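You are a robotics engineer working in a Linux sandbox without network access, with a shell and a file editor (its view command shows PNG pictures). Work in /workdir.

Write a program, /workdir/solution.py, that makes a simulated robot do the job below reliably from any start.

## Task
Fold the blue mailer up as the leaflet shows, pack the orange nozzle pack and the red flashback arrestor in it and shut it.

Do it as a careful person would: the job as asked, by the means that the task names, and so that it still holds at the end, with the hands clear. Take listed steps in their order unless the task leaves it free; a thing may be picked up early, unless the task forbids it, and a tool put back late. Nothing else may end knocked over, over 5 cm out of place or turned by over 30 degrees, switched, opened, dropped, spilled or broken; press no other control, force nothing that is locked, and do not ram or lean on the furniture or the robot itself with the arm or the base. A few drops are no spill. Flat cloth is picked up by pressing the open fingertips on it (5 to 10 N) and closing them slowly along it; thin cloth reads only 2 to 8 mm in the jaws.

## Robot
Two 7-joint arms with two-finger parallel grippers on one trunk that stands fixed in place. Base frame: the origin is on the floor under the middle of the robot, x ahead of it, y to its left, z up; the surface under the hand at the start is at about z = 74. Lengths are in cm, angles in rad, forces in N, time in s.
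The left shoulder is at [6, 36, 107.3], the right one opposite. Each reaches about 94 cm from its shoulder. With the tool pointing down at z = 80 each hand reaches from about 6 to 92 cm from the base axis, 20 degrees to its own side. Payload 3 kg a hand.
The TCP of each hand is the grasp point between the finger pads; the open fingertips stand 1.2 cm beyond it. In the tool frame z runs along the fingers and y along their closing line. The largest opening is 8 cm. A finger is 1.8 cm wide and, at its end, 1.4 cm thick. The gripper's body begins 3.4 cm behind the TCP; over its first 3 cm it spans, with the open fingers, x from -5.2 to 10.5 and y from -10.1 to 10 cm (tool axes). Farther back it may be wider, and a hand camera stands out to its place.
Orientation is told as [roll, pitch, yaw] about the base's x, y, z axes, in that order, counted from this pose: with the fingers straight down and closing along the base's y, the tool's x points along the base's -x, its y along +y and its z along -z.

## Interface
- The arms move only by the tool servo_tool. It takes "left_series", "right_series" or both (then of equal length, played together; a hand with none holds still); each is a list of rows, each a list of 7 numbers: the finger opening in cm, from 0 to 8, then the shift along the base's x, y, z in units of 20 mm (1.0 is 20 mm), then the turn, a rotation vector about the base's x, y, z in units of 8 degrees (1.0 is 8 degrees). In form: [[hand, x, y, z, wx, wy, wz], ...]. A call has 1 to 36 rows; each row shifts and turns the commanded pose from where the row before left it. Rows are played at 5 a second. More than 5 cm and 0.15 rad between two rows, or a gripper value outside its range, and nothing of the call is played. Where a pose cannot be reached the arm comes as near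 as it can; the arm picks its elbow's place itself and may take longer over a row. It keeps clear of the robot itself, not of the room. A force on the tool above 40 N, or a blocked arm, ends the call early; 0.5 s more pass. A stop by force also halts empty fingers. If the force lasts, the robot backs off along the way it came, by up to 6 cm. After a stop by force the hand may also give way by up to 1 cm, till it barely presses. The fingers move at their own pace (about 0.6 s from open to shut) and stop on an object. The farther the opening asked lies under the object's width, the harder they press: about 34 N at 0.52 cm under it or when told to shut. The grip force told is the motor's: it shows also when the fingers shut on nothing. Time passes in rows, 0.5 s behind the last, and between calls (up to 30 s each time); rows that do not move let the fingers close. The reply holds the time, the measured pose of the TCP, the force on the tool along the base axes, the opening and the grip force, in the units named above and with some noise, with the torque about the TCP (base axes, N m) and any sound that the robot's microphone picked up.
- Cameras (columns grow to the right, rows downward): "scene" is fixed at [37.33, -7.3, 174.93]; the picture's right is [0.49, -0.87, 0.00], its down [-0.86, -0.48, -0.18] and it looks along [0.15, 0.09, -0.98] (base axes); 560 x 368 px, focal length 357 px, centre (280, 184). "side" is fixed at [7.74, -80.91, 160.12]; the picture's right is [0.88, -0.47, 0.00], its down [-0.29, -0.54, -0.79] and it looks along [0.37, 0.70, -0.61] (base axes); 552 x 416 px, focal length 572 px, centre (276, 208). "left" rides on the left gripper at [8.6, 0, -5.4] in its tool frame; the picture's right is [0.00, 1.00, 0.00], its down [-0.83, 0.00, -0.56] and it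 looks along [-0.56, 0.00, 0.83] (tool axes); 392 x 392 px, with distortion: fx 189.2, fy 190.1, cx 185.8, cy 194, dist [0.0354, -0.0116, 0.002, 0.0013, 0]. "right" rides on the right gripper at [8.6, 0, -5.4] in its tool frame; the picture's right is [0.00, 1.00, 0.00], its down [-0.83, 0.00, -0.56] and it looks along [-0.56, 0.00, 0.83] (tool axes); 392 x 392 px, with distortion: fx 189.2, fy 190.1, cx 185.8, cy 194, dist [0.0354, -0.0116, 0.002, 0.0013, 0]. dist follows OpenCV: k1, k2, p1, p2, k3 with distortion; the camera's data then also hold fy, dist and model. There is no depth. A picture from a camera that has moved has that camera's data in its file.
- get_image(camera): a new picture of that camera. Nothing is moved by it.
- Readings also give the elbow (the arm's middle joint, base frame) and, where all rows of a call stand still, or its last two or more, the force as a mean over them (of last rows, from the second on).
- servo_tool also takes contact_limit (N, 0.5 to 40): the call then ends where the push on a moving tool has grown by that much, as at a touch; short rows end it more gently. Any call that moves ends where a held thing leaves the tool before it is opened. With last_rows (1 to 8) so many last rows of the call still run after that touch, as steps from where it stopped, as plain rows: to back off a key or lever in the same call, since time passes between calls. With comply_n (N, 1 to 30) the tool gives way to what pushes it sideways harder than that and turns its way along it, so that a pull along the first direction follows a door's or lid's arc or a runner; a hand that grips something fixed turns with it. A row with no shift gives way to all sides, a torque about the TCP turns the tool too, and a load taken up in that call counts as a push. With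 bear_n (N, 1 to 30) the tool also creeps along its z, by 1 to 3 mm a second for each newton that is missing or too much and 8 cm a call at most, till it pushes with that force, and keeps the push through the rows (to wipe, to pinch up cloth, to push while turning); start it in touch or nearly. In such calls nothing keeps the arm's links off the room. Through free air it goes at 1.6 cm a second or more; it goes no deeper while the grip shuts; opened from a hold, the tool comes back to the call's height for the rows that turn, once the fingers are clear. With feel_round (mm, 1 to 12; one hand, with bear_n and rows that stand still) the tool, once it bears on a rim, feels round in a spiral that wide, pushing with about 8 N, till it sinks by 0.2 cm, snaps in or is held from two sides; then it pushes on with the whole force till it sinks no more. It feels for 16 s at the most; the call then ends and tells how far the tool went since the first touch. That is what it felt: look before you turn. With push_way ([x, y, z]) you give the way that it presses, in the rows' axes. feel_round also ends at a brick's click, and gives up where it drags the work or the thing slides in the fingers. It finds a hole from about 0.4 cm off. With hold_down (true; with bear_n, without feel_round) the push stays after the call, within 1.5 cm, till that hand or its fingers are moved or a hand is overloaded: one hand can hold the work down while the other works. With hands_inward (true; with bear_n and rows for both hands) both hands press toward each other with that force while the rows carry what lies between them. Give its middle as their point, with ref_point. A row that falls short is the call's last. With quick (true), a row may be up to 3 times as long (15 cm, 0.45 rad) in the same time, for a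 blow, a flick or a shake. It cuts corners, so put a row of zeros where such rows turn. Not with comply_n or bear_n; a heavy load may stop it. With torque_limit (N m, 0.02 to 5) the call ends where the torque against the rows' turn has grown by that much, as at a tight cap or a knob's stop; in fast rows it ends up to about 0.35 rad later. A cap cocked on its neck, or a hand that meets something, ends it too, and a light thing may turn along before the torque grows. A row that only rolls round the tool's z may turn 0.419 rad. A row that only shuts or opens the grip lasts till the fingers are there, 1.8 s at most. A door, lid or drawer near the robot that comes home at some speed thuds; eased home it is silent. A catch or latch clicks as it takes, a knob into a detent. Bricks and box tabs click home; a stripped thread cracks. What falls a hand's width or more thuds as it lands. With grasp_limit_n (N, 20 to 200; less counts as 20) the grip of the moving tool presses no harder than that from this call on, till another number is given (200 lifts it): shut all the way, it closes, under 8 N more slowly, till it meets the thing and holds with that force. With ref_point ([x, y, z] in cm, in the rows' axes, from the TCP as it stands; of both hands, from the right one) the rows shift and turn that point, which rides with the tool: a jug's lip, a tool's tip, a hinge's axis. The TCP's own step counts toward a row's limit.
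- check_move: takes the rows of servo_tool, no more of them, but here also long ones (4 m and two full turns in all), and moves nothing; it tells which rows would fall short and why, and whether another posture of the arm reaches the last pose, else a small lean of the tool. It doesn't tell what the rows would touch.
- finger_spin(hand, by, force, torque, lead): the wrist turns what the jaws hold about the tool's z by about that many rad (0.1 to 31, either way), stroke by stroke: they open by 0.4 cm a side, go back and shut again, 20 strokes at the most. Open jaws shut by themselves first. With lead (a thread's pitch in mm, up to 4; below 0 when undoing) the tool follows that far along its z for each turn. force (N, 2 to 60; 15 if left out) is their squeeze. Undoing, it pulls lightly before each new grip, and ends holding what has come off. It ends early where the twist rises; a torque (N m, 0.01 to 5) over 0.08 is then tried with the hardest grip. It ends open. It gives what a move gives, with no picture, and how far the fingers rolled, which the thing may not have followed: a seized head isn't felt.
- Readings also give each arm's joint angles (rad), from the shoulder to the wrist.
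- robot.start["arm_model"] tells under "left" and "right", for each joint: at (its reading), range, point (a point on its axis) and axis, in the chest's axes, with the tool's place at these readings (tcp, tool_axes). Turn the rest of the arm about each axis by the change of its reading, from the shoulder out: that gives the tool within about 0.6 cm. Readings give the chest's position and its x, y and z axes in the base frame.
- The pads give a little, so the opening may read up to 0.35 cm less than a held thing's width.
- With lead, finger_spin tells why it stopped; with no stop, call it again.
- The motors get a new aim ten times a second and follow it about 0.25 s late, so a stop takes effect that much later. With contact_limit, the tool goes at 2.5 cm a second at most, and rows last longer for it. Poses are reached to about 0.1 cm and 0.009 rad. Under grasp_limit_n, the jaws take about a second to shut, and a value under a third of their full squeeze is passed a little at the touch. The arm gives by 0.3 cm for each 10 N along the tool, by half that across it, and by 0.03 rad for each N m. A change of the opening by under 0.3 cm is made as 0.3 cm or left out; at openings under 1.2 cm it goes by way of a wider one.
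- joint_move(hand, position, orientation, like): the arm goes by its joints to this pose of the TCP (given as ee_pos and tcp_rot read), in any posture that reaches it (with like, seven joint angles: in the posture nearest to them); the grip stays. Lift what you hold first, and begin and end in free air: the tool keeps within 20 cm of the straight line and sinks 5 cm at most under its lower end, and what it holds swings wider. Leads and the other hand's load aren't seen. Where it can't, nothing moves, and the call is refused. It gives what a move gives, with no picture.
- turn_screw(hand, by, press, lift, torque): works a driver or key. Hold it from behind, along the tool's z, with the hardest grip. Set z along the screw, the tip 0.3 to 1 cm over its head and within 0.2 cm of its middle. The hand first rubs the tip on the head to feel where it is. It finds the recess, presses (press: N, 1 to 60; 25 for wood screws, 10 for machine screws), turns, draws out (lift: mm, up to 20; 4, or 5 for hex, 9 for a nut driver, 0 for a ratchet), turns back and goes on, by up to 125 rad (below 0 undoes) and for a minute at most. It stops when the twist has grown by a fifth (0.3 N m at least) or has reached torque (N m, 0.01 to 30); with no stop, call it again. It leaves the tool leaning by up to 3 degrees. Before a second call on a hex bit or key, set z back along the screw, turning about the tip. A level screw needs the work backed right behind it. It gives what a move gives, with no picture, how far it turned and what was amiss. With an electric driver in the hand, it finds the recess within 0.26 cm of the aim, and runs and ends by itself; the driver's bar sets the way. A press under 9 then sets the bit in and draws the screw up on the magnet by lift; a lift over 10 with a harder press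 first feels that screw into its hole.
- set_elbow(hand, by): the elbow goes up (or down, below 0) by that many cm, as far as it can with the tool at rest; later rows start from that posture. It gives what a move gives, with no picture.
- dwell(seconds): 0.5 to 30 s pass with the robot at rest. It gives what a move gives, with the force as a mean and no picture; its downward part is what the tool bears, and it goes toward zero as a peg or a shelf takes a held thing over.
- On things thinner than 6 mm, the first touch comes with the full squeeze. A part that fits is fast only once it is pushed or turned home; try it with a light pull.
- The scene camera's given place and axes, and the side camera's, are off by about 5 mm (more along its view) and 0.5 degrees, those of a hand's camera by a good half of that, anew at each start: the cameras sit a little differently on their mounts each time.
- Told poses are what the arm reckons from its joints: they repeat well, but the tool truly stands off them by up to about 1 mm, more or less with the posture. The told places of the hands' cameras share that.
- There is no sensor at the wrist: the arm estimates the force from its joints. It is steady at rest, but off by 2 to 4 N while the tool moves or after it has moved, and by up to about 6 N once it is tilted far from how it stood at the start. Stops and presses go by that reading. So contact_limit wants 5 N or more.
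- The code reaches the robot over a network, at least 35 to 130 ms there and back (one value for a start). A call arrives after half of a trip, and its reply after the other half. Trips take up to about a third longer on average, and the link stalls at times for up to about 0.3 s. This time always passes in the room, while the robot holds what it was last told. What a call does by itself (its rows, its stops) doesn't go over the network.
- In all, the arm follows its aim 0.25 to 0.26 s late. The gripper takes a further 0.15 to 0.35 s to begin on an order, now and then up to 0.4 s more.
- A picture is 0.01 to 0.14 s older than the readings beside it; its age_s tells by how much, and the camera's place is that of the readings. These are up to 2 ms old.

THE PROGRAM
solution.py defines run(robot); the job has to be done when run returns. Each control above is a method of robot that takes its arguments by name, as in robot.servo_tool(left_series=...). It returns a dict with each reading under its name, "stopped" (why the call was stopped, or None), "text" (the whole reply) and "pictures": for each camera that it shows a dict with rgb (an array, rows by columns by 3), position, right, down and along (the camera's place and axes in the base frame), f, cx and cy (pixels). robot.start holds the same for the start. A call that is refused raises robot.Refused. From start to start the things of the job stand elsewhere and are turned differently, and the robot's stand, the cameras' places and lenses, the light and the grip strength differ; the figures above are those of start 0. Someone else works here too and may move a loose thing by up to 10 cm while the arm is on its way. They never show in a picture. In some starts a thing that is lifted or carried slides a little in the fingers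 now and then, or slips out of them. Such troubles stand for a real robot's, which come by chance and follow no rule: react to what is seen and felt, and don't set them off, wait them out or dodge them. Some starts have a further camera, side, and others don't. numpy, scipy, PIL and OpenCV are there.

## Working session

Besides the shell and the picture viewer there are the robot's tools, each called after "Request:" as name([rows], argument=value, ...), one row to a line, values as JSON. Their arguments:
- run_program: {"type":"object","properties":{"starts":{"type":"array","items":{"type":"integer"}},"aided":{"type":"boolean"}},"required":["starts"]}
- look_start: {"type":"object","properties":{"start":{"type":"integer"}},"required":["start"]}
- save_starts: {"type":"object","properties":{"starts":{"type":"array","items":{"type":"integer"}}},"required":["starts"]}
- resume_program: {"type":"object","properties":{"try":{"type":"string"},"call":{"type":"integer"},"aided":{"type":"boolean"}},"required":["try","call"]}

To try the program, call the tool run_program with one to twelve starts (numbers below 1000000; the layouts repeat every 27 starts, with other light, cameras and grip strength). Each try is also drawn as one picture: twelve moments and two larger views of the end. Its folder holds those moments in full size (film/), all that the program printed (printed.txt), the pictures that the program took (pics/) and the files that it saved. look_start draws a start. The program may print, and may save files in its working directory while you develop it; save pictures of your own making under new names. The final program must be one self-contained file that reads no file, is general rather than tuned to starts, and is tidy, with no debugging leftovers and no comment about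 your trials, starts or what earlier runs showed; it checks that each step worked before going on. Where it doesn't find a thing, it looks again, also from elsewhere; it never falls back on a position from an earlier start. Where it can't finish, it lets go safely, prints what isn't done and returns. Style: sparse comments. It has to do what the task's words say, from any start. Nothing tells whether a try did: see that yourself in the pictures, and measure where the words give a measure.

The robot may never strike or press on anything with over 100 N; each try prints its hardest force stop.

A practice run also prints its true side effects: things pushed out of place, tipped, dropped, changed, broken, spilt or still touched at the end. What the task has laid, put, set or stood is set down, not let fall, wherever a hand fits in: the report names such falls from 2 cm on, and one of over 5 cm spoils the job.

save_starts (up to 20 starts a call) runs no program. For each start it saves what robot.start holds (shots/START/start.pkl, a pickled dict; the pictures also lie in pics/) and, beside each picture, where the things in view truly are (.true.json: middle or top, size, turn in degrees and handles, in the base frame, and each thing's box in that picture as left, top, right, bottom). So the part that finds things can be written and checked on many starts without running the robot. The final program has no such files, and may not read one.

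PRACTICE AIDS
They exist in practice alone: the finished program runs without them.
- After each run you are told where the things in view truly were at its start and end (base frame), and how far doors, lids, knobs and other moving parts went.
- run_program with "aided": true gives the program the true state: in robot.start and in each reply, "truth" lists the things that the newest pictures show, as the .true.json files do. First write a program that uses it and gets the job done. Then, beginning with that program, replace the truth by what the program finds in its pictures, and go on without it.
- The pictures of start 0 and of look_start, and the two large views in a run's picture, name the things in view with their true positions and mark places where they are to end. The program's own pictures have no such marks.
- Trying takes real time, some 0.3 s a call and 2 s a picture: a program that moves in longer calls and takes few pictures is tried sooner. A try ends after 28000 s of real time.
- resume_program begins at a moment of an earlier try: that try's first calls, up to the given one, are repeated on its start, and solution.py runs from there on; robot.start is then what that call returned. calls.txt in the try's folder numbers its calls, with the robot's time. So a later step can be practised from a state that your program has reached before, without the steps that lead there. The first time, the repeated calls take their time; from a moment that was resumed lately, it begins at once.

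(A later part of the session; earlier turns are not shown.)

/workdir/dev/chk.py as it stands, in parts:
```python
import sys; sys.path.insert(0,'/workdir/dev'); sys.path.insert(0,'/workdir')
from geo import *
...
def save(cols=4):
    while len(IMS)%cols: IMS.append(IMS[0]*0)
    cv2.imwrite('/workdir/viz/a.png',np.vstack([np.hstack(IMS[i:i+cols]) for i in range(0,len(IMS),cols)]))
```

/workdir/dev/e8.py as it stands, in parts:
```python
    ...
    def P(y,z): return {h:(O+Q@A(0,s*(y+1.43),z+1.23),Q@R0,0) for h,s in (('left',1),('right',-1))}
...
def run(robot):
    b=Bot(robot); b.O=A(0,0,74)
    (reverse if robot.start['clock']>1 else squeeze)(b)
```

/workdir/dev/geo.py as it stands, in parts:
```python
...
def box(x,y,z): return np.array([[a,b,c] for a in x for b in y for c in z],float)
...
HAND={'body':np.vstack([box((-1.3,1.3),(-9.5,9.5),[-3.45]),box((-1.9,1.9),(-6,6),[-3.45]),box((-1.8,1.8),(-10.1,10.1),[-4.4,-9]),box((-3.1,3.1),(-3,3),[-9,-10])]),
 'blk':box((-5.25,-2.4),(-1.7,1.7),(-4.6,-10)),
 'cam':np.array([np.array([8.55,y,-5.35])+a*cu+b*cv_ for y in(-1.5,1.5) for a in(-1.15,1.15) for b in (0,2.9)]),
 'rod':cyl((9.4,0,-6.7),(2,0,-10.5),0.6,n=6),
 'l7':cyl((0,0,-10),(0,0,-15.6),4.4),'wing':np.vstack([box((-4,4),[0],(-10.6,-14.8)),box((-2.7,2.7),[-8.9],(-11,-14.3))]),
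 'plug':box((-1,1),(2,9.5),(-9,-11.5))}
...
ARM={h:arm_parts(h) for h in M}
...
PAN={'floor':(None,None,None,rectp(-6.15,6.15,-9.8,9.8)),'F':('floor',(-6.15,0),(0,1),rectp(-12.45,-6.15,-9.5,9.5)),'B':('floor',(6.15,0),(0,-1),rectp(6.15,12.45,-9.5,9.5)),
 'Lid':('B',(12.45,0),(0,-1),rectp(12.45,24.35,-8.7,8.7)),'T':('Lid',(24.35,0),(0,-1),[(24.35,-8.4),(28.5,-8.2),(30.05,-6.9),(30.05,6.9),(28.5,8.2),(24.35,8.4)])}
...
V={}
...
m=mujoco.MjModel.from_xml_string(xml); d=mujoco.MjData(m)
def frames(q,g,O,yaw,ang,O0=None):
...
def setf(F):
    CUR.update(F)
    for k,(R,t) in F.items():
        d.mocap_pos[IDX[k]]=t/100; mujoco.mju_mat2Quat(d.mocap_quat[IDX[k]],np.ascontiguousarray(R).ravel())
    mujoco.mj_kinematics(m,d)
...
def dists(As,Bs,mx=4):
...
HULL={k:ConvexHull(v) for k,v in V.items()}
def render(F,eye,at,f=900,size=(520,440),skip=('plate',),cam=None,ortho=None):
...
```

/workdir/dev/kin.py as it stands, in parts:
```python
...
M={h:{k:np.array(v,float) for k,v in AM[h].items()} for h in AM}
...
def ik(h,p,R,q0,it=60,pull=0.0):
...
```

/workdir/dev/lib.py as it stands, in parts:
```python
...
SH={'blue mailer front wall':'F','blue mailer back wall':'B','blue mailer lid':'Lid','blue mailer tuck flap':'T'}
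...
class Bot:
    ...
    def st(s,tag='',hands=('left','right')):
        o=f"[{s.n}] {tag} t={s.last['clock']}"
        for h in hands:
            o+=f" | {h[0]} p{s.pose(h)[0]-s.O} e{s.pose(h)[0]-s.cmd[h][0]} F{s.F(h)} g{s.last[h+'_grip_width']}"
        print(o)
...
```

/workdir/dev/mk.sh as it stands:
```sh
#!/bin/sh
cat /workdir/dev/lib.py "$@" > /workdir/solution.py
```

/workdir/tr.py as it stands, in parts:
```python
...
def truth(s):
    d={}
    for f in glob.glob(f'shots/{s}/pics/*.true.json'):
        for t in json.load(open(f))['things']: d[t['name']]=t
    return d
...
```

Request:
resume_program(try="014_start7", call=139, aided=true)

```text
start 7: the program ran to its end; ended at 518 s after 20 calls; force stops 4, the hardest at 51 N; side effects: none; picture: runs/015_start7/film.png
truly, at the start (base frame, cm): blue mailer middle [57.5, 8.0, 74.1], turned -90.0 degrees; orange nozzle pack middle [63.2, 45.4, 74.9], turned -151.0 degrees; blue mailer inside top [57.9, 8.0, 74.3], turned -90.0 degrees; red flashback arrestor middle [65.4, -21.4, 75.0], turned 17.0 degrees; blue mailer right inner wall middle [57.5, -11.9, 74.1], turned to 0.0 degrees (shut 90.0, open 0.0); blue mailer right wall top middle [57.5, -8.5, 74.1], turned to 0.0 degrees (shut 90.0, open 0.0); blue mailer right front ear middle [48.3, -4.2, 74.1], turned to -0.0 degrees (shut 90.0, open 0.0); blue mailer right outer wall middle [57.5, -5.0, 74.1], turned to 0.0 degrees (shut 90.0, open 0.0); blue mailer left inner wall middle [57.5, 27.9, 74.1], turned to 0.0 degrees (shut 90.0, open 0.0); blue mailer left wall top middle [57.5, 24.5, 74.1], turned to 0.0 degrees (shut 90.0, open 0.0); blue mailer left front ear middle [48.3, 20.3, 74.1], turned to -0.0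 degrees (shut 90.0, open 0.0); blue mailer left outer wall middle [57.5, 21.0, 74.1], turned to 0.0 degrees (shut 90.0, open 0.0); blue mailer right back ear middle [66.7, -4.2, 74.1], turned to 0.0 degrees (shut 90.0, open 0.0); blue mailer front wall middle [48.2, 8.0, 74.1], turned to 0.0 degrees (shut 90.0, open 0.0); blue mailer left back ear middle [66.7, 20.3, 74.1], turned to 0.0 degrees (shut 90.0, open 0.0); blue mailer back wall middle [66.8, 8.0, 74.1], turned to -0.0 degrees (shut 90.0, open 0.0)
truly, at the end (base frame, cm): blue mailer middle [53.9, 7.3, 74.1], turned -75.0 degrees; orange nozzle pack middle [63.2, 45.4, 74.9], turned -151.0 degrees; blue mailer inside top [54.3, 7.4, 74.3], turned -75.0 degrees; red flashback arrestor middle [65.4, -21.4, 75.0], turned 17.0 degrees; blue mailer back wall middle [62.9, 9.7, 74.2], turned to 0.0 degrees (shut 90.0, open 0.0); blue mailer left back ear middle [59.5, 21.5, 74.2], turned to 0.4 degrees (shut 90.0, open 0.0); blue mailer front wall middle [48.1, 5.7, 77.3], turned to 91.7 degrees (shut 90.0, open 0.0); blue mailer lid middle [71.7, 12.1, 74.2], turned to -0.0 degrees (shut 90.0, open 0.0); blue mailer right front ear middle [50.5, -6.2, 77.2], turned to -16.2 degrees (shut 90.0, open 0.0); blue mailer left lid wing middle [68.9, 22.8, 74.2], turned to 0.3 degrees (shut 90.0, open 0.0); blue mailer left outer wall middle [50.5, 19.8, 74.2], turned to 0.0 degrees (shut 90.0, open 0.0); blue mailer left wall top middle [49.6, 23.2, 74.2], turned to -0.0 degrees (shut 90.0, open 0.0); blue mailer left front ear middle [43.8, 16.9, 77.2], turned to -25.5 degrees (shut 90.0, open 0.0); blue mailer right back ear middle [66.0, -2.1, 74.2], turned to 1.2 degrees (shut 90.0, open 0.0); blue mailer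 right lid wing middle [74.7, 1.5, 74.2], turned to 1.2 degrees (shut 90.0, open 0.0); blue mailer left inner wall middle [48.7, 26.5, 74.2], turned to -0.0 degrees (shut 90.0, open 0.0)
truly, parts that move: blue mailer right inner wall turns from 90 (shut) to 0 (open) degrees: 0 at the start, -0.1 to 0 on the way, -0.1 at the end; blue mailer right wall top turns from 90 (shut) to 0 (open) degrees: 0 at the start, -0.1 to 0 on the way, -0.1 at the end; blue mailer right front ear turns from 90 (shut) to 0 (open) degrees: -0 at the start, -50.6 to -0 on the way, -16.2 at the end; blue mailer right outer wall turns from 90 (shut) to 0 (open) degrees: 0 at the start, 0 to 1.4 on the way, 0.1 at the end; blue mailer left inner wall turns from 90 (shut) to 0 (open) degrees: 0 at the start, 0 to 0 on the way, -0 at the end; blue mailer left wall top turns from 90 (shut) to 0 (open) degrees: 0 at the start, 0 to 0 on the way, -0 at the end; blue mailer left front ear turns from 90 (shut) to 0 (open) degrees: -0 at the start, -59.4 to -0 on the way, -25.5 at the end; blue mailer left outer wall turns from 90 (shut) to 0 (open) degrees: 0 at the start, 0 to 0.3 on the way, 0 at the end
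     F=92 rFe=-26 ([51.3, 7.3, 74.1], -79.0, 0)
[3] hold t=470.0 | l p[10.11  5.99  1.69] e[ 0.08 -0.04  0.68] F[-5.18  2.57 18.61] g7.99 | r p[-1.94 -4.54  6.57] e[ 0.04 -0.04  0.07] F[ 1.4  -0.36  0.66] g0.0
[4] a60 t=472.2 | r p[-6.01 -5.4   6.8 ] e[ 0.28 -0.06  0.56] F[ 7.69 -0.4  12.34] g0.0
     F=62 B=3 lFe=-32 rFe=-26 ([51.3, 7.2, 74.5], -79.0, 3)
    REST F=76 B=1 rFe=-26 ([51.3, 7.2, 74.2], -79.0, 1)
[6] a45 t=477.0 | r p[-6.89 -5.76  6.3 ] e[ 0.48 -0.21  0.85] F[ 9.14 -3.26 20.27] g0.0
     F=53 B=3 lFe=-31 rFe=-17 rBe=1 rO=1 ([51.1, 7.2, 74.6], -79.0, 3)
    REST F=76 B=1 rFe=-20 rBe=1 rO=1 ([51.3, 7.2, 74.2], -79.0, 1)
  STOP stopped in row 11 (left hand): the force on the tool passed its limit at 40 N (the reading
[8] a30 t=482.3 | r p[-7.39 -6.02  5.69] e[0. 0. 0.] F[-0.1  0.7 -0.4] g0.0
     F=60 rFe=-8 rBe=1 rO=1 rW=1 ([49.6, 7.0, 74.2], -76.0, 0)
    REST F=73 rFe=-17 rBe=1 rW=1 ([48.9, 6.9, 74.2], -77.0, 0)
[10] a15 t=488.8 | r p[-8.67 -5.87  3.28] e[ 0.08 -0.05  0.12] F[ 1.71 -0.56  6.62] g0.0
     F=51 lFe=-25 rFe=-6 rW=1 ([47.9, 6.3, 74.2], -81.0, 0)
    REST F=73 rFe=-16 rBe=1 rW=1 ([47.8, 6.3, 74.2], -81.0, 0)
  STOP stopped in row 14 (right hand): the force on the tool passed its limit at 46 N (the readin
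[12] a2 t=495.4 | r p[-8.56 -5.77  4.22] e[0. 0. 0.] F[-2.1 -0.9  4.4] g0.0
     F=71 lFe=-25 rFe=-15 rW=1 ([47.6, 6.1, 74.2], -82.0, 0)
  STOP stopped in row 3 (right hand): the force on the tool passed its limit at 51 N (the reading
    REST F=72 lFe=-25 rFe=-16 rW=1 ([47.3, 6.0, 74.2], -81.0, 0)
[15] a90 t=501.9 | r p[-6.76 -5.46  6.79] e[ 0.06 -0.02 -0.08] F[-0.37 -0.89 -0.25] g0.0
     F=92 lFe=-26 rFe=-16 rBe=1 ([51.2, 6.6, 74.1], -76.0, 0)
    REST F=92 lFe=-26 rFe=-16 rBe=1 ([51.2, 6.6, 74.1], -76.0, 0)
[17] a120 t=507.5 | r p[-4.19 -5.    6.19] e[ 0.05 -0.06 -0.05] F[-0.38 -1.81  1.66] g0.0
     F=98 lFe=-26 rFe=-16 rBe=1 ([53.2, 7.1, 74.1], -75.0, 0)
    REST F=92 lFe=-26 rFe=-16 rBe=1 rW=1 ([53.2, 7.1, 74.1], -75.0, 0)
[19] a135 t=514.2 | r p[-3.11 -4.73  5.37] e[ 0.05  0.   -0.08] F[-0.95 -0.46  2.16] g0.0
     F=106 lFe=-26 rFe=-16 rBe=1 ([53.8, 7.3, 74.1], -75.0, 0)
    REST F=92 lFe=-26 rFe=-16 rBe=1 rW=1 ([53.9, 7.3, 74.1], -75.0, 0)
```

Request:
run_program(starts=[0], aided=true)

```text
start 0: the program ran to its end; ended at 23 s after 16 calls; force stops 0; side effects: none; picture: runs/016_start0/film.png
truly, at the start (base frame, cm): blue mailer middle [47.5, 8.0, 74.1], turned -90.0 degrees; orange nozzle pack middle [52.2, 41.3, 74.9], turned 89.0 degrees; blue mailer inside top [47.9, 8.0, 74.3], turned -90.0 degrees; red flashback arrestor middle [57.6, -24.7, 75.0], turned -64.0 degrees; blue mailer left inner wall middle [47.5, 27.9, 74.1], turned to 0.0 degrees (shut 90.0, open 0.0); blue mailer left wall top middle [47.5, 24.5, 74.1], turned to 0.0 degrees (shut 90.0, open 0.0); blue mailer right wall top middle [47.5, -8.5, 74.1], turned to 0.0 degrees (shut 90.0, open 0.0); blue mailer right outer wall middle [47.5,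 -5.0, 74.1], turned to 0.0 degrees (shut 90.0, open 0.0); blue mailer right inner wall middle [47.5, -11.9, 74.1], turned to 0.0 degrees (shut 90.0, open 0.0); blue mailer left outer wall middle [47.5, 21.0, 74.1], turned to 0.0 degrees (shut 90.0, open 0.0); blue mailer left front ear middle [38.3, 20.3, 74.1], turned to -0.0 degrees (shut 90.0, open 0.0); blue mailer right back ear middle [56.7, -4.2, 74.1], turned to 0.0 degrees (shut 90.0, open 0.0); blue mailer right front ear middle [38.3, -4.2, 74.1], turned to -0.0 degrees (shut 90.0, open 0.0); blue mailer left back ear middle [56.7, 20.3, 74.1], turned to 0.0 degrees (shut 90.0, open 0.0); blue mailer back wall middle [56.8, 8.0, 74.1], turned to -0.0 degrees (shut 90.0, open 0.0); blue mailer front wall middle [38.2, 8.0, 74.1], turned to 0.0 degrees (shut 90.0, open 0.0)
truly, at the end (base frame, cm): blue mailer middle [47.6, 7.8, 74.2], turned -90.0 degrees; orange nozzle pack middle [52.2, 41.3, 74.9], turned 89.0 degrees; blue mailer inside top [48.0, 7.8, 74.3], turned -90.0 degrees; red flashback arrestor middle [57.6, -24.7, 75.0], turned -64.0 degrees; blue mailer left inner wall middle [47.5, 27.6, 75.1], turned to 2.0 degrees (shut 90.0, open 0.0); blue mailer left wall top middle [47.5, 24.3, 74.2], turned to 13.4 degrees (shut 90.0, open 0.0); blue mailer right wall top middle [47.7, -8.7, 74.2], turned to 11.7 degrees (shut 90.0, open 0.0); blue mailer right inner wall middle [47.7, -12.0, 75.1], turned to 3.5 degrees (shut 90.0, open 0.0); blue mailer right outer wall middle [47.6, -5.2, 74.2], turned to -0.1 degrees (shut 90.0, open 0.0); blue mailer left outer wall middle [47.5, 20.8, 74.2], turned to -0.1 degrees (shut 90.0, open 0.0); blue mailer right front ear middle [38.5, -4.5, 74.2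], turned to -0.0 degrees (shut 90.0, open 0.0); blue mailer left back ear middle [56.7, 20.1, 74.2], turned to 0.0 degrees (shut 90.0, open 0.0); blue mailer left front ear middle [38.3, 20.0, 74.2], turned to 0.0 degrees (shut 90.0, open 0.0); blue mailer right back ear middle [56.8, -4.4, 74.2], turned to 0.0 degrees (shut 90.0, open 0.0); blue mailer front wall middle [38.3, 7.8, 74.2], turned to 0.1 degrees (shut 90.0, open 0.0); blue mailer back wall middle [56.9, 7.9, 74.2], turned to -0.0 degrees (shut 90.0, open 0.0)
truly, parts that move: blue mailer left inner wall turns from 90 (shut) to 0 (open) degrees: 0 at the start, 0 to 16.8 on the way, 2 at the end; blue mailer left wall top turns from 90 (shut) to 0 (open) degrees: 0 at the start, 0 to 37.2 on the way, 13.4 at the end; blue mailer right wall top turns from 90 (shut) to 0 (open) degrees: 0 at the start, 0 to 33.9 on the way, 11.7 at the end; blue mailer right outer wall turns from 90 (shut) to 0 (open) degrees: 0 at the start, -0.1 to 4.6 on the way, -0.1 at the end; blue mailer right inner wall turns from 90 (shut) to 0 (open) degrees: 0 at the start, 0 to 18.6 on the way, 3.5 at the end; blue mailer left outer wall turns from 90 (shut) to 0 (open) degrees: 0 at the start, -0.1 to 3.8 on the way, -0.1 at the end; blue mailer left front ear turns from 90 (shut) to 0 (open) degrees: -0 at the start, -0 to -0 on the way, 0 at the end; blue mailer right back ear turns from 90 (shut) to 0 (open) degrees: 0 at the start, 0 to 0 on the way, 0 at the end
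      ([47.5, 8.0, 74.1], -90.0, 0)
[5] 23 t=7.5 | l p[ 0.04 24.38  1.29] e[ 0.04 -0.05  0.06] F[-0.72  0.43  0.44] g0.0 | r p[ -0.05 -24.44   1.26] e[-0.05 -0.01  0.03] F[ 0.25 -0.53  1.26] g0.0
[6] 22.75 t=8.8 | l p[ 0.02 24.18  1.31] e[0.02 0.   0.08] F[-1.4   0.74  0.11] g0.0 | r p[ -0.02 -24.24   1.28] e[-0.02 -0.06  0.05] F[-0.52 -0.29 -0.1 ] g0.0
      ([47.5, 8.0, 74.2], -90.0, 0)
[7] 22.7 0.5 t=10.0 | l p[ 0.01 24.17  1.74] e[0.01 0.04 0.01] F[-0.5  2.5 -2.5] g0.0 | r p[  0.04 -24.21   1.75] e[ 0.04 -0.08  0.02] F[-0.6 -3.1 -0.2] g0.0
     lO=2 rO=2 ([47.5, 8.0, 74.2], -90.0, 0)
[8] 22.6 1 t=11.2 | l p[ 0.01 24.09  2.3 ] e[0.01 0.06 0.07] F[-1.2  4.2 -1.8] g0.0 | r p[  0.03 -24.17   2.3 ] e[ 0.03 -0.14  0.07] F[-0.4 -2.9 -0.1] g0.0
     lO=3 lT=2 lI=1 rO=3 rT=2 rI=1 ([47.5, 8.0, 74.1], -90.0, 0)
[9] 22.3 2 t=12.6 | l p[ 0.02 23.9   3.32] e[0.02 0.17 0.09] F[-0.8  7.6 -1.1] g0.0 | r p[  0.01 -23.99   3.25] e[ 0.01 -0.26  0.02] F[-1.1 -7.6  0.4] g0.0
     lO=3 lT=6 lI=6 rO=3 rT=6 rI=5 ([47.5, 8.0, 74.1], -90.0, 0)
[10] 21.9 3 t=14.0 | l p[ 0.04 23.49  4.32] e[0.04 0.16 0.09] F[-0.7  7.9 -0.1] g0.0 | r p[  0.   -23.6    4.28] e[ 0.   -0.27  0.05] F[-0.5 -5.4  0.2] g0.0
     lO=2 lT=12 lI=12 rO=2 rT=12 rI=12 ([47.5, 8.0, 74.1], -90.0, 0)
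[11] 21 4.5 t=15.6 | l p[ 0.07 22.61  5.84] e[0.07 0.18 0.11] F[-1.1  6.3 -1.3] g0.0 | r p[ -0.01 -22.66   5.84] e[-0.01 -0.23  0.11] F[-0.6 -4.9  1.3] g0.0
     lO=2 lT=23 lI=16 rO=2 rT=22 rI=17 ([47.5, 8.0, 74.1], -90.0, 0)
[12] 19.7 6 t=17.2 | l p[ 0.06 21.16  7.33] e[0.06 0.03 0.1 ] F[-0.4  4.2 -0.5] g0.0 | r p[  0.02 -21.31   7.38] e[ 0.02 -0.18  0.15] F[ 0.5 -3.5  1.4] g0.0
     lO=4 lT=37 lI=17 rO=5 rT=34 rI=19 ([47.6, 8.0, 74.1], -90.0, 0)
[13] 18 7.5 t=19.0 | l p[ 0.04 19.43  8.75] e[0.04 0.   0.02] F[-0.9 -0.6 -2.1] g0.0 | r p[ -0.02 -19.46   8.76] e[-0.02 -0.03  0.03] F[-0.4 -0.4  0.3] g0.0
     lT=13 lI=2 rT=12 rI=4 ([47.6, 7.8, 74.2], -90.0, 0)
[14] 16 8.5 t=20.8 | l p[-0.02 17.44  9.76] e[-0.02  0.01  0.03] F[-0.5  1.5 -1.4] g0.0 | r p[  0.   -17.46   9.83] e[ 0.   -0.03  0.1 ] F[ 0.1 -0.8  0.3] g0.0
     lT=13 lI=2 rT=12 rI=4 ([47.6, 7.8, 74.2], -90.0, 0)
[15] 14 9 t=22.6 | l p[ 0.03 15.41 10.27] e[ 0.03 -0.02  0.04] F[-1.3  1.1 -2.1] g0.0 | r p[ -0.05 -15.45  10.33] e[-0.05 -0.02  0.1 ] F[ 1.3 -0.8  0.1] g0.0
     lT=13 lI=2 rT=12 rI=4 ([47.6, 7.8, 74.2], -90.0, 0)
```

```bash
cd /workdir; python3 -c "import mujoco;print(mujoco.__version__)"; cat > dev/sim.py <<'E'
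"""Offline physics mock: blank with plastic creases, two sprung hands, same call interface as the robot."""
import sys; sys.path.insert(0,'/workdir/dev'); sys.path.insert(0,'/workdir')
import numpy as np, mujoco, pickle, geo, cv2
from geo import V,PAN,HAND,D,Rot,fk,ik,M
R0=np.diag([-1.,1,-1])
from lib import SH
LONG={v:k for k,v in SH.items()}
WID=dict(F=19,B=19,Lid=17.4,T=16.6,Fe=5.8,Be=5.8,O=12.3,I=11.6,W=11.1)
wid=lambda k:WID[k] if k in WID else 11.6 if k[1:]=='T' else WID[k[1:]]
S=lambda v:' '.join('%.5f'%x for x in np.ravel(v))
def build(O,yaw,items,mu):
    assets=''
    def geom(name,P,extra):
        nonlocal assets
        lo,hi=P.min(0),P.max(0)
        if len(P)==8 and np.all(np.isclose(P,lo)|np.isclose(P,hi)): return f'<geom name="{name}" type="box" pos="{S((lo+hi)/200)}" size="{S((hi-lo)/200)}" {extra}/>'
        assets+=f'<mesh name="{name}" vertex="{S(P/100)}"/>'; return f'<geom name="{name}" type="mesh" mesh="{name}" {extra}/>'
    def panel(k):
        par,pv,ax,_=PAN[k]; P=V[k].copy()
        if k[1:]=='I': P[:,1]=np.clip(P[:,1],-22.9,22.9)
        j='<freejoint name="floor"/>' if par is None else f'<joint name="{k}" pos="{S(np.r_[pv,0]/100)}" axis="{S(np.r_[ax,0])}" range="-60 178" damping="0.002" armature="2e-5" stiffness="0.1"/>'
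        pos=f'pos="{S([O[0]/100,O[1]/100,.7415])}" euler="0 0 {yaw}"' if par is None else ''
        return f'<body name="{k}" {pos}>{j}'+geom(k,P,f'density="170" friction="{mu[0]}"')+''.join(panel(c) for c in PAN if PAN[c][0]==k)+'</body>'
    w=panel('floor'); act=''
    w+=f'<geom name="table" type="box" pos="{S([(O[0]+17)/100,0,.72])}" size=".353 .8 .02" friction="0.65"/>'
    for n,(c,a,sz,ms) in items.items(): w+=f'<body name="{n}" pos="{S(np.array(c)/100)}" euler="0 0 {a}"><freejoint name="{n}"/><geom name="{n}" type="box" size="{S(np.array(sz)/200)}" mass="{ms}" friction="0.6"/></body>'
    for h in 'lr':
        w+=f'<body name="{h}" gravcomp="1"><inertial pos="0 0 0" mass="2" diaginertia=".02 .02 .02"/>'
        for i,a in enumerate(('1 0 0','0 1 0','0 0 1')): w+=f'<joint name="{h}{i}" type="slide" axis="{a}"/>'; act+=f'<position joint="{h}{i}" kp="{3000 if i==2 else 2300}" kv="140"/>'
        for i,a in enumerate(('1 0 0','0 1 0','0 0 1')): w+=f'<joint name="{h}{i+3}" axis="{a}"/>'; act+=f'<position joint="{h}{i+3}" kp="33" kv="1.6"/>'
        for k in HAND: w+=geom(f'{h}.{k}',V[f'{h}.{k}']@R0,'mass="0" friction="0.5"')
        for s,c in ((1,'+'),(-1,'-')):
            w+=f'<body name="{h}{c}" gravcomp="1"><inertial pos="0 0 0" mass=".1" diaginertia="1e-4 1e-4 1e-4"/><joint name="{h}{c}" type="slide" axis="0 {s} 0" range="0 .04" damping="60" armature="0.5"/>'+''.join(geom(f'{h}.{k}{c}',V[f'{h}.{k}{c}']@R0,f'mass="0" friction="{mu[1]}" condim="4"') for k in('tip','shank'))+'</body>'
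            act+=f'<position joint="{h}{c}" kp="13000" forcerange="-35 35"/>'
        w+='</body>'
    return f'<mujoco><option timestep="0.001" integrator="implicitfast" cone="elliptic" impratio="10"/><default><geom solref="0.004 1" solimp="0.97 0.995 0.001"/></default><asset>{assets}</asset><worldbody>{w}</worldbody><actuator>{act}</actuator><contact><exclude body1="l+" body2="l-"/><exclude body1="r+" body2="r-"/></contact><equality><joint joint1="l+" joint2="l-"/><joint joint1="r+" joint2="r-"/></equality></mujoco>'
K=[k for k in PAN if k!='floor']
class Refused(Exception): pass
class Sim:
    Refused=Refused
    def __init__(s,start=0,mu=(.5,.8),tau=.006,state=None,preset=None,verbose=True):
        from tr import truth
        import os; os.chdir('/workdir'); t=truth(start); st=pickle.load(open(f'/workdir/shots/{start}/start.pkl','rb')); s.O0=t['blue mailer']['centre']
        it={n:(t[k]['centre'],t[k]['yaw'],t[k]['size'],ms) for n,k,ms in (('pack','orange nozzle pack',.05),('arr','red flashback arrestor',.12))}
        s.m=m=mujoco.MjModel.from_xml_string(build(s.O0,t['blue mailer']['yaw']+90,it,mu)); s.d=d=mujoco.MjData(m); s.verbose=verbose
        s.qa=np.array([m.joint(k).qposadr[0] for k in K]); s.jid=np.array([m.joint(k).id for k in K]); s.tau=tau*np.array([wid(k) for k in K])
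        s.rest=np.zeros(len(K)); s.mx=np.full(len(K),10.); s.lock=set(); s.t=0; s.cmd={}; s.q={}; s.log=[]; s.eul={}; s.g={}; s.gc={}; s.tag=''
        s.ha={h:m.joint(h[0]+'0').qposadr[0] for h in M}; s.ca={'left':0,'right':8}
        for h in M:
            s.cmd[h]=(np.array(st[h+'_ee_pos']),Rot.from_euler('xyz',st[h+'_tcp_rot']).as_matrix()@R0); s.q[h]=np.array(st[h+'_joint angles']); s.eul[h]=np.zeros(3); s.g[h]=s.gc[h]=8.
            s.aim(h,*s.cmd[h]); d.qpos[s.ha[h]:s.ha[h]+8]=d.ctrl[s.ca[h]:s.ca[h]+8]
        for k,a in (preset or {}).items():
            i=K.index(k); s.rest[i]=a; s.mx[i]=abs(a)/.6+10; d.qpos[s.qa[i]]=a*D
        if state:
            z=pickle.load(open(state,'rb')); d.qpos[:]=z.pop('qpos'); d.ctrl[:]=z.pop('ctrl'); s.__dict__.update(z)
        mujoco.mj_forward(m,d); s.gn=[m.geom(i).name for i in range(m.ngeom)]; s.con={}; s.start=s.reply()
    def dump(s,f): pickle.dump(dict(qpos=s.d.qpos.copy(),ctrl=s.d.ctrl.copy(),**{k:getattr(s,k) for k in('rest','mx','lock','t','cmd','q','eul','g','gc')}),open(f,'wb'))
    def aim(s,h,p,R):
        e=Rot.from_matrix(R@R0).as_euler('XYZ'); e=s.eul[h]+(e-s.eul[h]+np.pi)%(2*np.pi)-np.pi; s.eul[h]=e; c=s.ca[h]; s.d.ctrl[c:c+3]=p/100; s.d.ctrl[c+3:c+6]=e; s.d.ctrl[c+6:c+8]=s.gc[h]/200
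    def pose(s,h): b=s.d.body(h[0]); return b.xpos*100,b.xmat.reshape(3,3)@R0
    def force(s,h): c=s.ca[h]; return -s.d.actuator_force[c:c+3].copy()
    def ang(s): return dict(zip(K,s.d.qpos[s.qa]/D))
    def tick(s):
        a=s.d.qpos[s.qa]/D; s.mx=np.maximum(s.mx,abs(a)); e=10+.4*(s.mx-10); e=e-np.minimum(3,.1*(s.mx-10)); s.rest=np.clip(s.rest,a-e,a+e)
        k=s.tau*(s.mx/10)**.15/(e*D); r=s.rest.copy()
        for c in 'lr':
            i=[K.index(c+x) for x in 'OTI']
            if c not in s.lock and a[i[0]]>86 and a[i].sum()>266: s.lock.add(c); s.sound='a click'
            if c in s.lock: r[i]=90; k[i]=3
        s.m.jnt_stiffness[s.jid]=k; s.m.qpos_spring[s.qa]=r*D
        for h in M: s.gc[h]+=np.clip(s.g[h]-s.gc[h],-.14,.14); c=s.ca[h]; s.d.ctrl[c+6:c+8]=s.gc[h]/200
        mujoco.mj_step(s.m,s.d,10); s.t+=.01
    def contacts(s):
        f=np.zeros(6); tot={}
        for i in range(s.d.ncon):
            c=s.d.contact[i]; a,b=sorted((s.gn[c.geom1],s.gn[c.geom2]),key=lambda n:'.' not in n)
            if '.' not in a and (a=='table' or b=='table'): continue
            mujoco.mj_contactForce(s.m,s.d,i,f); tot[a,b]=tot.get((a,b),0)+f[0]
        for k,v in tot.items():
            if v>.2: s.con[k]=max(s.con.get(k,0),v)
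    def snap(s):
        for h in M:
            s.q[h],e=ik(h,*s.cmd[h],s.q[h],it=12)
            if e>.3: s.con['REACH',h]=max(e,s.con.get(('REACH',h),0))
        b=s.d.body('floor'); s.log.append(dict(tag=s.tag,t=s.t,q=dict(s.q),pose={h:s.pose(h) for h in M},g={h:s.width(h) for h in M},floor=(b.xmat.reshape(3,3).copy(),b.xpos*100),ang=s.ang(),O0=s.O0,items={n:(s.d.body(n).xmat.reshape(3,3).copy(),s.d.body(n).xpos*100) for n in('pack','arr')}))
    def width(s,h): a=s.ha[h]; return 100*(s.d.qpos[a+6]+s.d.qpos[a+7])
    def reply(s,stopped=None):
        r=dict(clock=round(s.t,1),stopped=stopped,text=getattr(s,'sound',''),pictures={}); s.sound=''
        for h in M:
            p,R=s.pose(h); r[h+'_ee_pos']=list(p); r[h+'_tcp_rot']=list(Rot.from_matrix(R@R0).as_euler('xyz')); r[h+'_wrist_force']=list(s.force(h)); r[h+'_grip_width']=round(s.width(h),2); r[h+'_joint angles']=list(s.q[h]); r[h+'_grip_force']=abs(s.d.actuator_force[s.ca[h]+6])
        def thing(n,name,off):
            b=s.d.body(n); R=b.xmat.reshape(3,3); return dict(name=name,centre=list(np.round(b.xpos*100,2)),yaw=round(np.arctan2(R[1,0],R[0,0])/D+off,1),tilt=round(np.arccos(min(1,R[2,2]))/D))
        fl=s.d.body('floor'); r['truth']=[thing('floor','blue mailer',-90),thing('pack','orange nozzle pack',0),thing('arr','red flashback arrestor',0)]+[dict(name=LONG[k],now=a) for k,a in s.ang().items()]
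        return r
    def servo_tool(s,left_series=None,right_series=None,contact_limit=None,ref_point=None,**k):
        ser={h:x for h,x in(('left',left_series),('right',right_series)) if x is not None}; n=len(next(iter(ser.values()))); assert n<=36; stop=None; F0={h:s.force(h) for h in M}
        for i in range(n):
            a={h:s.cmd[h] for h in ser}; nt=20
            for h in ser:
                row=np.array(ser[h][i]); assert np.linalg.norm(row[1:4])*2<=5.001 and np.linalg.norm(row[4:])*8*D<=.1501 and 0<=row[0]<=8,row; s.g[h]=row[0]
                if contact_limit: nt=max(nt,int(np.linalg.norm(row[1:4])*2/2.5*100))
            for j in range(1,nt+1):
                for h in ser:
                    row=np.array(ser[h][i]); s.cmd[h]=(a[h][0]+row[1:4]*2*j/nt,Rot.from_rotvec(row[4:]*8*D*j/nt).as_matrix()@a[h][1]); s.aim(h,*s.cmd[h])
                s.tick()
                if j%10==0: s.contacts()
                if j%5==0:
                    for h in M:
                        if s.con and np.linalg.norm(s.force(h))>40 and not stop: stop=f'stopped in row {i+1} ({h} hand): the force on the tool passed its limit'
                        if contact_limit and h in ser and np.linalg.norm(s.force(h)-F0[h])>contact_limit and i+j>10: stop='the force on the tool changed by as much as was asked'
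                if stop: break
            s.snap()
            if stop:
                for h in ser: s.cmd[h]=s.pose(h); s.aim(h,*s.cmd[h])
                break
        return s.dwell(.5,stop)
    def dwell(s,seconds,stop=None):
        for j in range(int(min(seconds,1)*100)): s.tick()
        s.contacts(); s.snap(); return s.reply(stop)
    def get_image(s,camera): r=s.reply(); return dict(truth=r['truth'],pictures={camera:None})
    def report(s):
        c=s.con; s.con={}; return ' '.join(f'{a}|{b}={v:.0f}' if v>3 else f'{a}|{b}={v:.1f}' for (a,b),v in sorted(c.items()))
E
cat > dev/view.py <<'E'
"""view.py LOG [tags or indices]: clearances per tag and renders."""
import sys; sys.path.insert(0,'/workdir/dev')
from geo import *
import pickle,glob
V['pack']=box((-4.25,4.25),(-2.1,2.1),(-.95,.95)); V['arr']=box((-3.95,3.95),(-1.1,1.1),(-.95,.95))
for k in('pack','arr'): HULL[k]=ConvexHull(V[k])
def fr(e):
    F=frames(e['q'],e['g'],(0,0),0,e['ang'],e['O0']); R,t=e['floor']
    for k in PAN: F[k]=(R@F[k][0],R@(F[k][1]-[0,0,74.15])+t)
    for h,(p,Rt) in e['pose'].items():
        for k in HAND: F[h[0]+'.'+k]=(Rt,p)
        for s,c in ((1,'+'),(-1,'-')):
            for k in('tip','shank'): F[h[0]+'.'+k+c]=(Rt,p+Rt[:,1]*s*e['g'][h]/2)
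    return F
ARMP=lambda S:[k for k in S if k[2:] in ARM['left']]
def clear(log,step=2,card=False,lim=3):
    out={}
    for e in log[::step]:
        setf(fr(e)); o=out.setdefault(e['tag'],{})
        ds=dists(L,Rr,lim)[:1]+dists([k for k in L+Rr if 'tip' not in k and 'shank' not in k],['table'],1.0)[:1]+dists(L+Rr,['leaflet','plate'],2.5)[:1]+dists(ARMP(L+Rr),CARD,1.5)[:1]
        if card: ds+=dists(L+Rr,CARD,.15)
        for x,a,b in ds: o[a,b]=min(o.get((a,b),9),x)
        for h in M:
            lo,hi=M[h]['range'].T; mg=np.minimum(e['q'][h]-lo,hi-e['q'][h])
            if mg.min()<.12: o['J',h[0]+str(mg.argmin()+1)]=min(o.get(('J',h[0]+str(mg.argmin()+1)),9),round(mg.min(),2))
    for t,o in out.items():
        if o: print('  clr',t,' '.join(f'{a}|{b}={x:.1f}' for (a,b),x in sorted(o.items(),key=lambda kv:kv[1])[:6]))
def show(log,which,eyes=((-35,-35,30),),cols=5,f=620,size=(320,280),skip=('plate','l5w','l5f','l5u','elb','up','l6a','l6b'),at=(2,0,6)):
    ims=[]
    for w in which:
        e=log[w] if isinstance(w,(int,np.integer)) else [x for x in log if x['tag']==w][-1]; F=fr(e); F.update(e.get('items',{})); O=np.r_[e['floor'][1][:2],74]
        for eye in eyes:
            im=render(F,O+at+np.array(eye),O+at,f=f,size=size,skip=skip)[0]; cv2.putText(im,f"{e['tag']} {e['t']:.0f}",(4,14),0,.45,(0,0,200),1); ims.append(im)
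    while len(ims)%cols: ims.append(ims[0]*0)
    cv2.imwrite('/workdir/viz/a.png',np.vstack([np.hstack(ims[i:i+cols]) for i in range(0,len(ims),cols)]))
def span(log,tag,n):
    I=[i for i,e in enumerate(log) if e['tag'] in tag.split(',')]; return [I[int(round(x))] for x in np.linspace(0,len(I)-1,n)]
def load(f='/workdir/viz/mock.pkl'):
    if not f.endswith('.pkl'): f=sorted(glob.glob(f'/workdir/runs/{f}*/log.pkl'))[-1]
    return pickle.load(open(f,'rb'))
E
cat > dev/t.py <<'E'
from sim import *
import time
exec(open('/workdir/dev/lib.py').read()); exec(open('/workdir/dev/e8.py').read())
r=Sim(0); t=time.time(); run(r); print(time.time()-t, r.report())
E
python3 dev/t.py
```

```text
3.10.0
  NOTE ['']
      ([np.float64(47.5), np.float64(8.0), np.float64(74.15)], np.float64(-90.0), 0)
  NOTE ['']
  NOTE ['']
  NOTE ['']
[5] 23 t=7.0 | l p[-0.   24.43  1.23] e[-0.  0.  0.] F[-0. -0. -0.] g0.0 | r p[ -0.   -24.43   1.23] e[-0. -0.  0.] F[-0.  0. -0.] g0.0
  NOTE ['']
[6] 22.75 t=8.3 | l p[-0.   24.32  1.23] e[-0.    0.14  0.  ] F[-0.    3.13  0.03] g-0.01 | r p[  0.   -24.32   1.23] e[ 0.   -0.14  0.  ] F[ 0.   -3.13  0.03] g-0.01
      ([np.float64(47.5), np.float64(8.0), np.float64(74.15)], np.float64(-90.0), 0)
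  NOTE ['']
[7] 22.7 0.5 t=9.4 | l p[-0.   24.3   1.73] e[-0.    0.17  0.  ] F[-0.    4.    0.01] g-0.02 | r p[  0.   -24.3    1.73] e[ 0.   -0.17  0.  ] F[ 0.   -4.    0.01] g-0.02
     lO=1 lT=1 lI=1 rO=1 rT=1 rI=1 ([np.float64(47.5), np.float64(8.0), np.float64(74.15)], np.float64(-90.0), 0)
  NOTE ['']
[8] 22.6 1 t=10.5 | l p[ 0.   24.26  2.24] e[0.   0.23 0.01] F[0.   5.36 0.23] g-0.02 | r p[  0.   -24.26   2.24] e[ 0.   -0.23  0.01] F[ 0.   -5.36  0.23] g-0.02
     lO=2 lT=3 lI=3 rO=2 rT=3 rI=3 ([np.float64(47.5), np.float64(8.0), np.float64(74.15)], np.float64(-90.0), 0)
  NOTE ['']
[9] 22.3 2 t=11.8 | l p[ 0.   24.02  3.26] e[0.   0.29 0.03] F[0.   6.67 0.96] g-0.02 | r p[ -0.   -24.02   3.26] e[-0.   -0.29  0.03] F[-0.   -6.67  0.96] g-0.02
     lT=9 lI=9 rT=9 rI=9 ([np.float64(47.5), np.float64(8.0), np.float64(74.15)], np.float64(-90.0), 0)
  NOTE ['']
[10] 21.9 3 t=13.1 | l p[ 0.   23.61  4.29] e[0.   0.28 0.06] F[0.   6.43 1.91] g-0.02 | r p[ -0.   -23.61   4.29] e[-0.   -0.28  0.06] F[-0.   -6.43  1.91] g-0.02
     lT=12 lI=16 rT=12 rI=16 ([np.float64(47.5), np.float64(8.0), np.float64(74.15)], np.float64(-90.0), 0)
  NOTE ['']
[11] 21 4.5 t=14.6 | l p[ 0.   22.59  5.79] e[0.   0.16 0.06] F[0.   3.75 1.76] g-0.01 | r p[ -0.   -22.59   5.79] e[-0.   -0.16  0.06] F[-0.   -3.75  1.76] g-0.01
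     lT=18 lI=26 rT=18 rI=26 ([np.float64(47.5), np.float64(8.0), np.float64(74.15)], np.float64(-90.0), 0)
  NOTE ['']
[12] 19.7 6 t=16.1 | l p[ 0.   21.22  7.26] e[0.   0.09 0.03] F[0.   2.15 1.04] g-0.01 | r p[ -0.   -21.22   7.26] e[-0.   -0.09  0.03] F[-0.   -2.15  1.04] g-0.01
     lO=3 lT=30 lI=26 rO=3 rT=30 rI=26 ([np.float64(47.5), np.float64(8.0), np.float64(74.15)], np.float64(-90.0), 0)
  NOTE ['']
[13] 18 7.5 t=17.8 | l p[ 0.   19.43  8.73] e[ 0. -0. -0.] F[-0.  0.  0.] g0.0 | r p[  0.   -19.43   8.73] e[ 0.  0. -0.] F[-0. -0.  0.] g0.0
     lT=16 lI=12 rT=16 rI=12 ([np.float64(47.5), np.float64(8.0), np.float64(74.15)], np.float64(-90.0), 0)
  NOTE ['']
[14] 16 8.5 t=19.5 | l p[ 0.   17.43  9.73] e[ 0. -0. -0.] F[-0.  0.  0.] g0.0 | r p[  0.   -17.43   9.73] e[ 0.  0. -0.] F[-0. -0.  0.] g0.0
     lT=16 lI=12 rT=16 rI=12 ([np.float64(47.5), np.float64(8.0), np.float64(74.15)], np.float64(-90.0), 0)
  NOTE ['']
[15] 14 9 t=21.2 | l p[ 0.   15.43 10.23] e[ 0. -0. -0.] F[-0.  0.  0.] g0.0 | r p[  0.   -15.43  10.23] e[ 0.  0. -0.] F[-0. -0.  0.] g0.0
     lT=16 lI=12 rT=16 rI=12 ([np.float64(47.5), np.float64(8.0), np.float64(74.15)], np.float64(-90.0), 0)
3.422536611557007 l.tip-|lI=7 r.tip+|rI=7
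```

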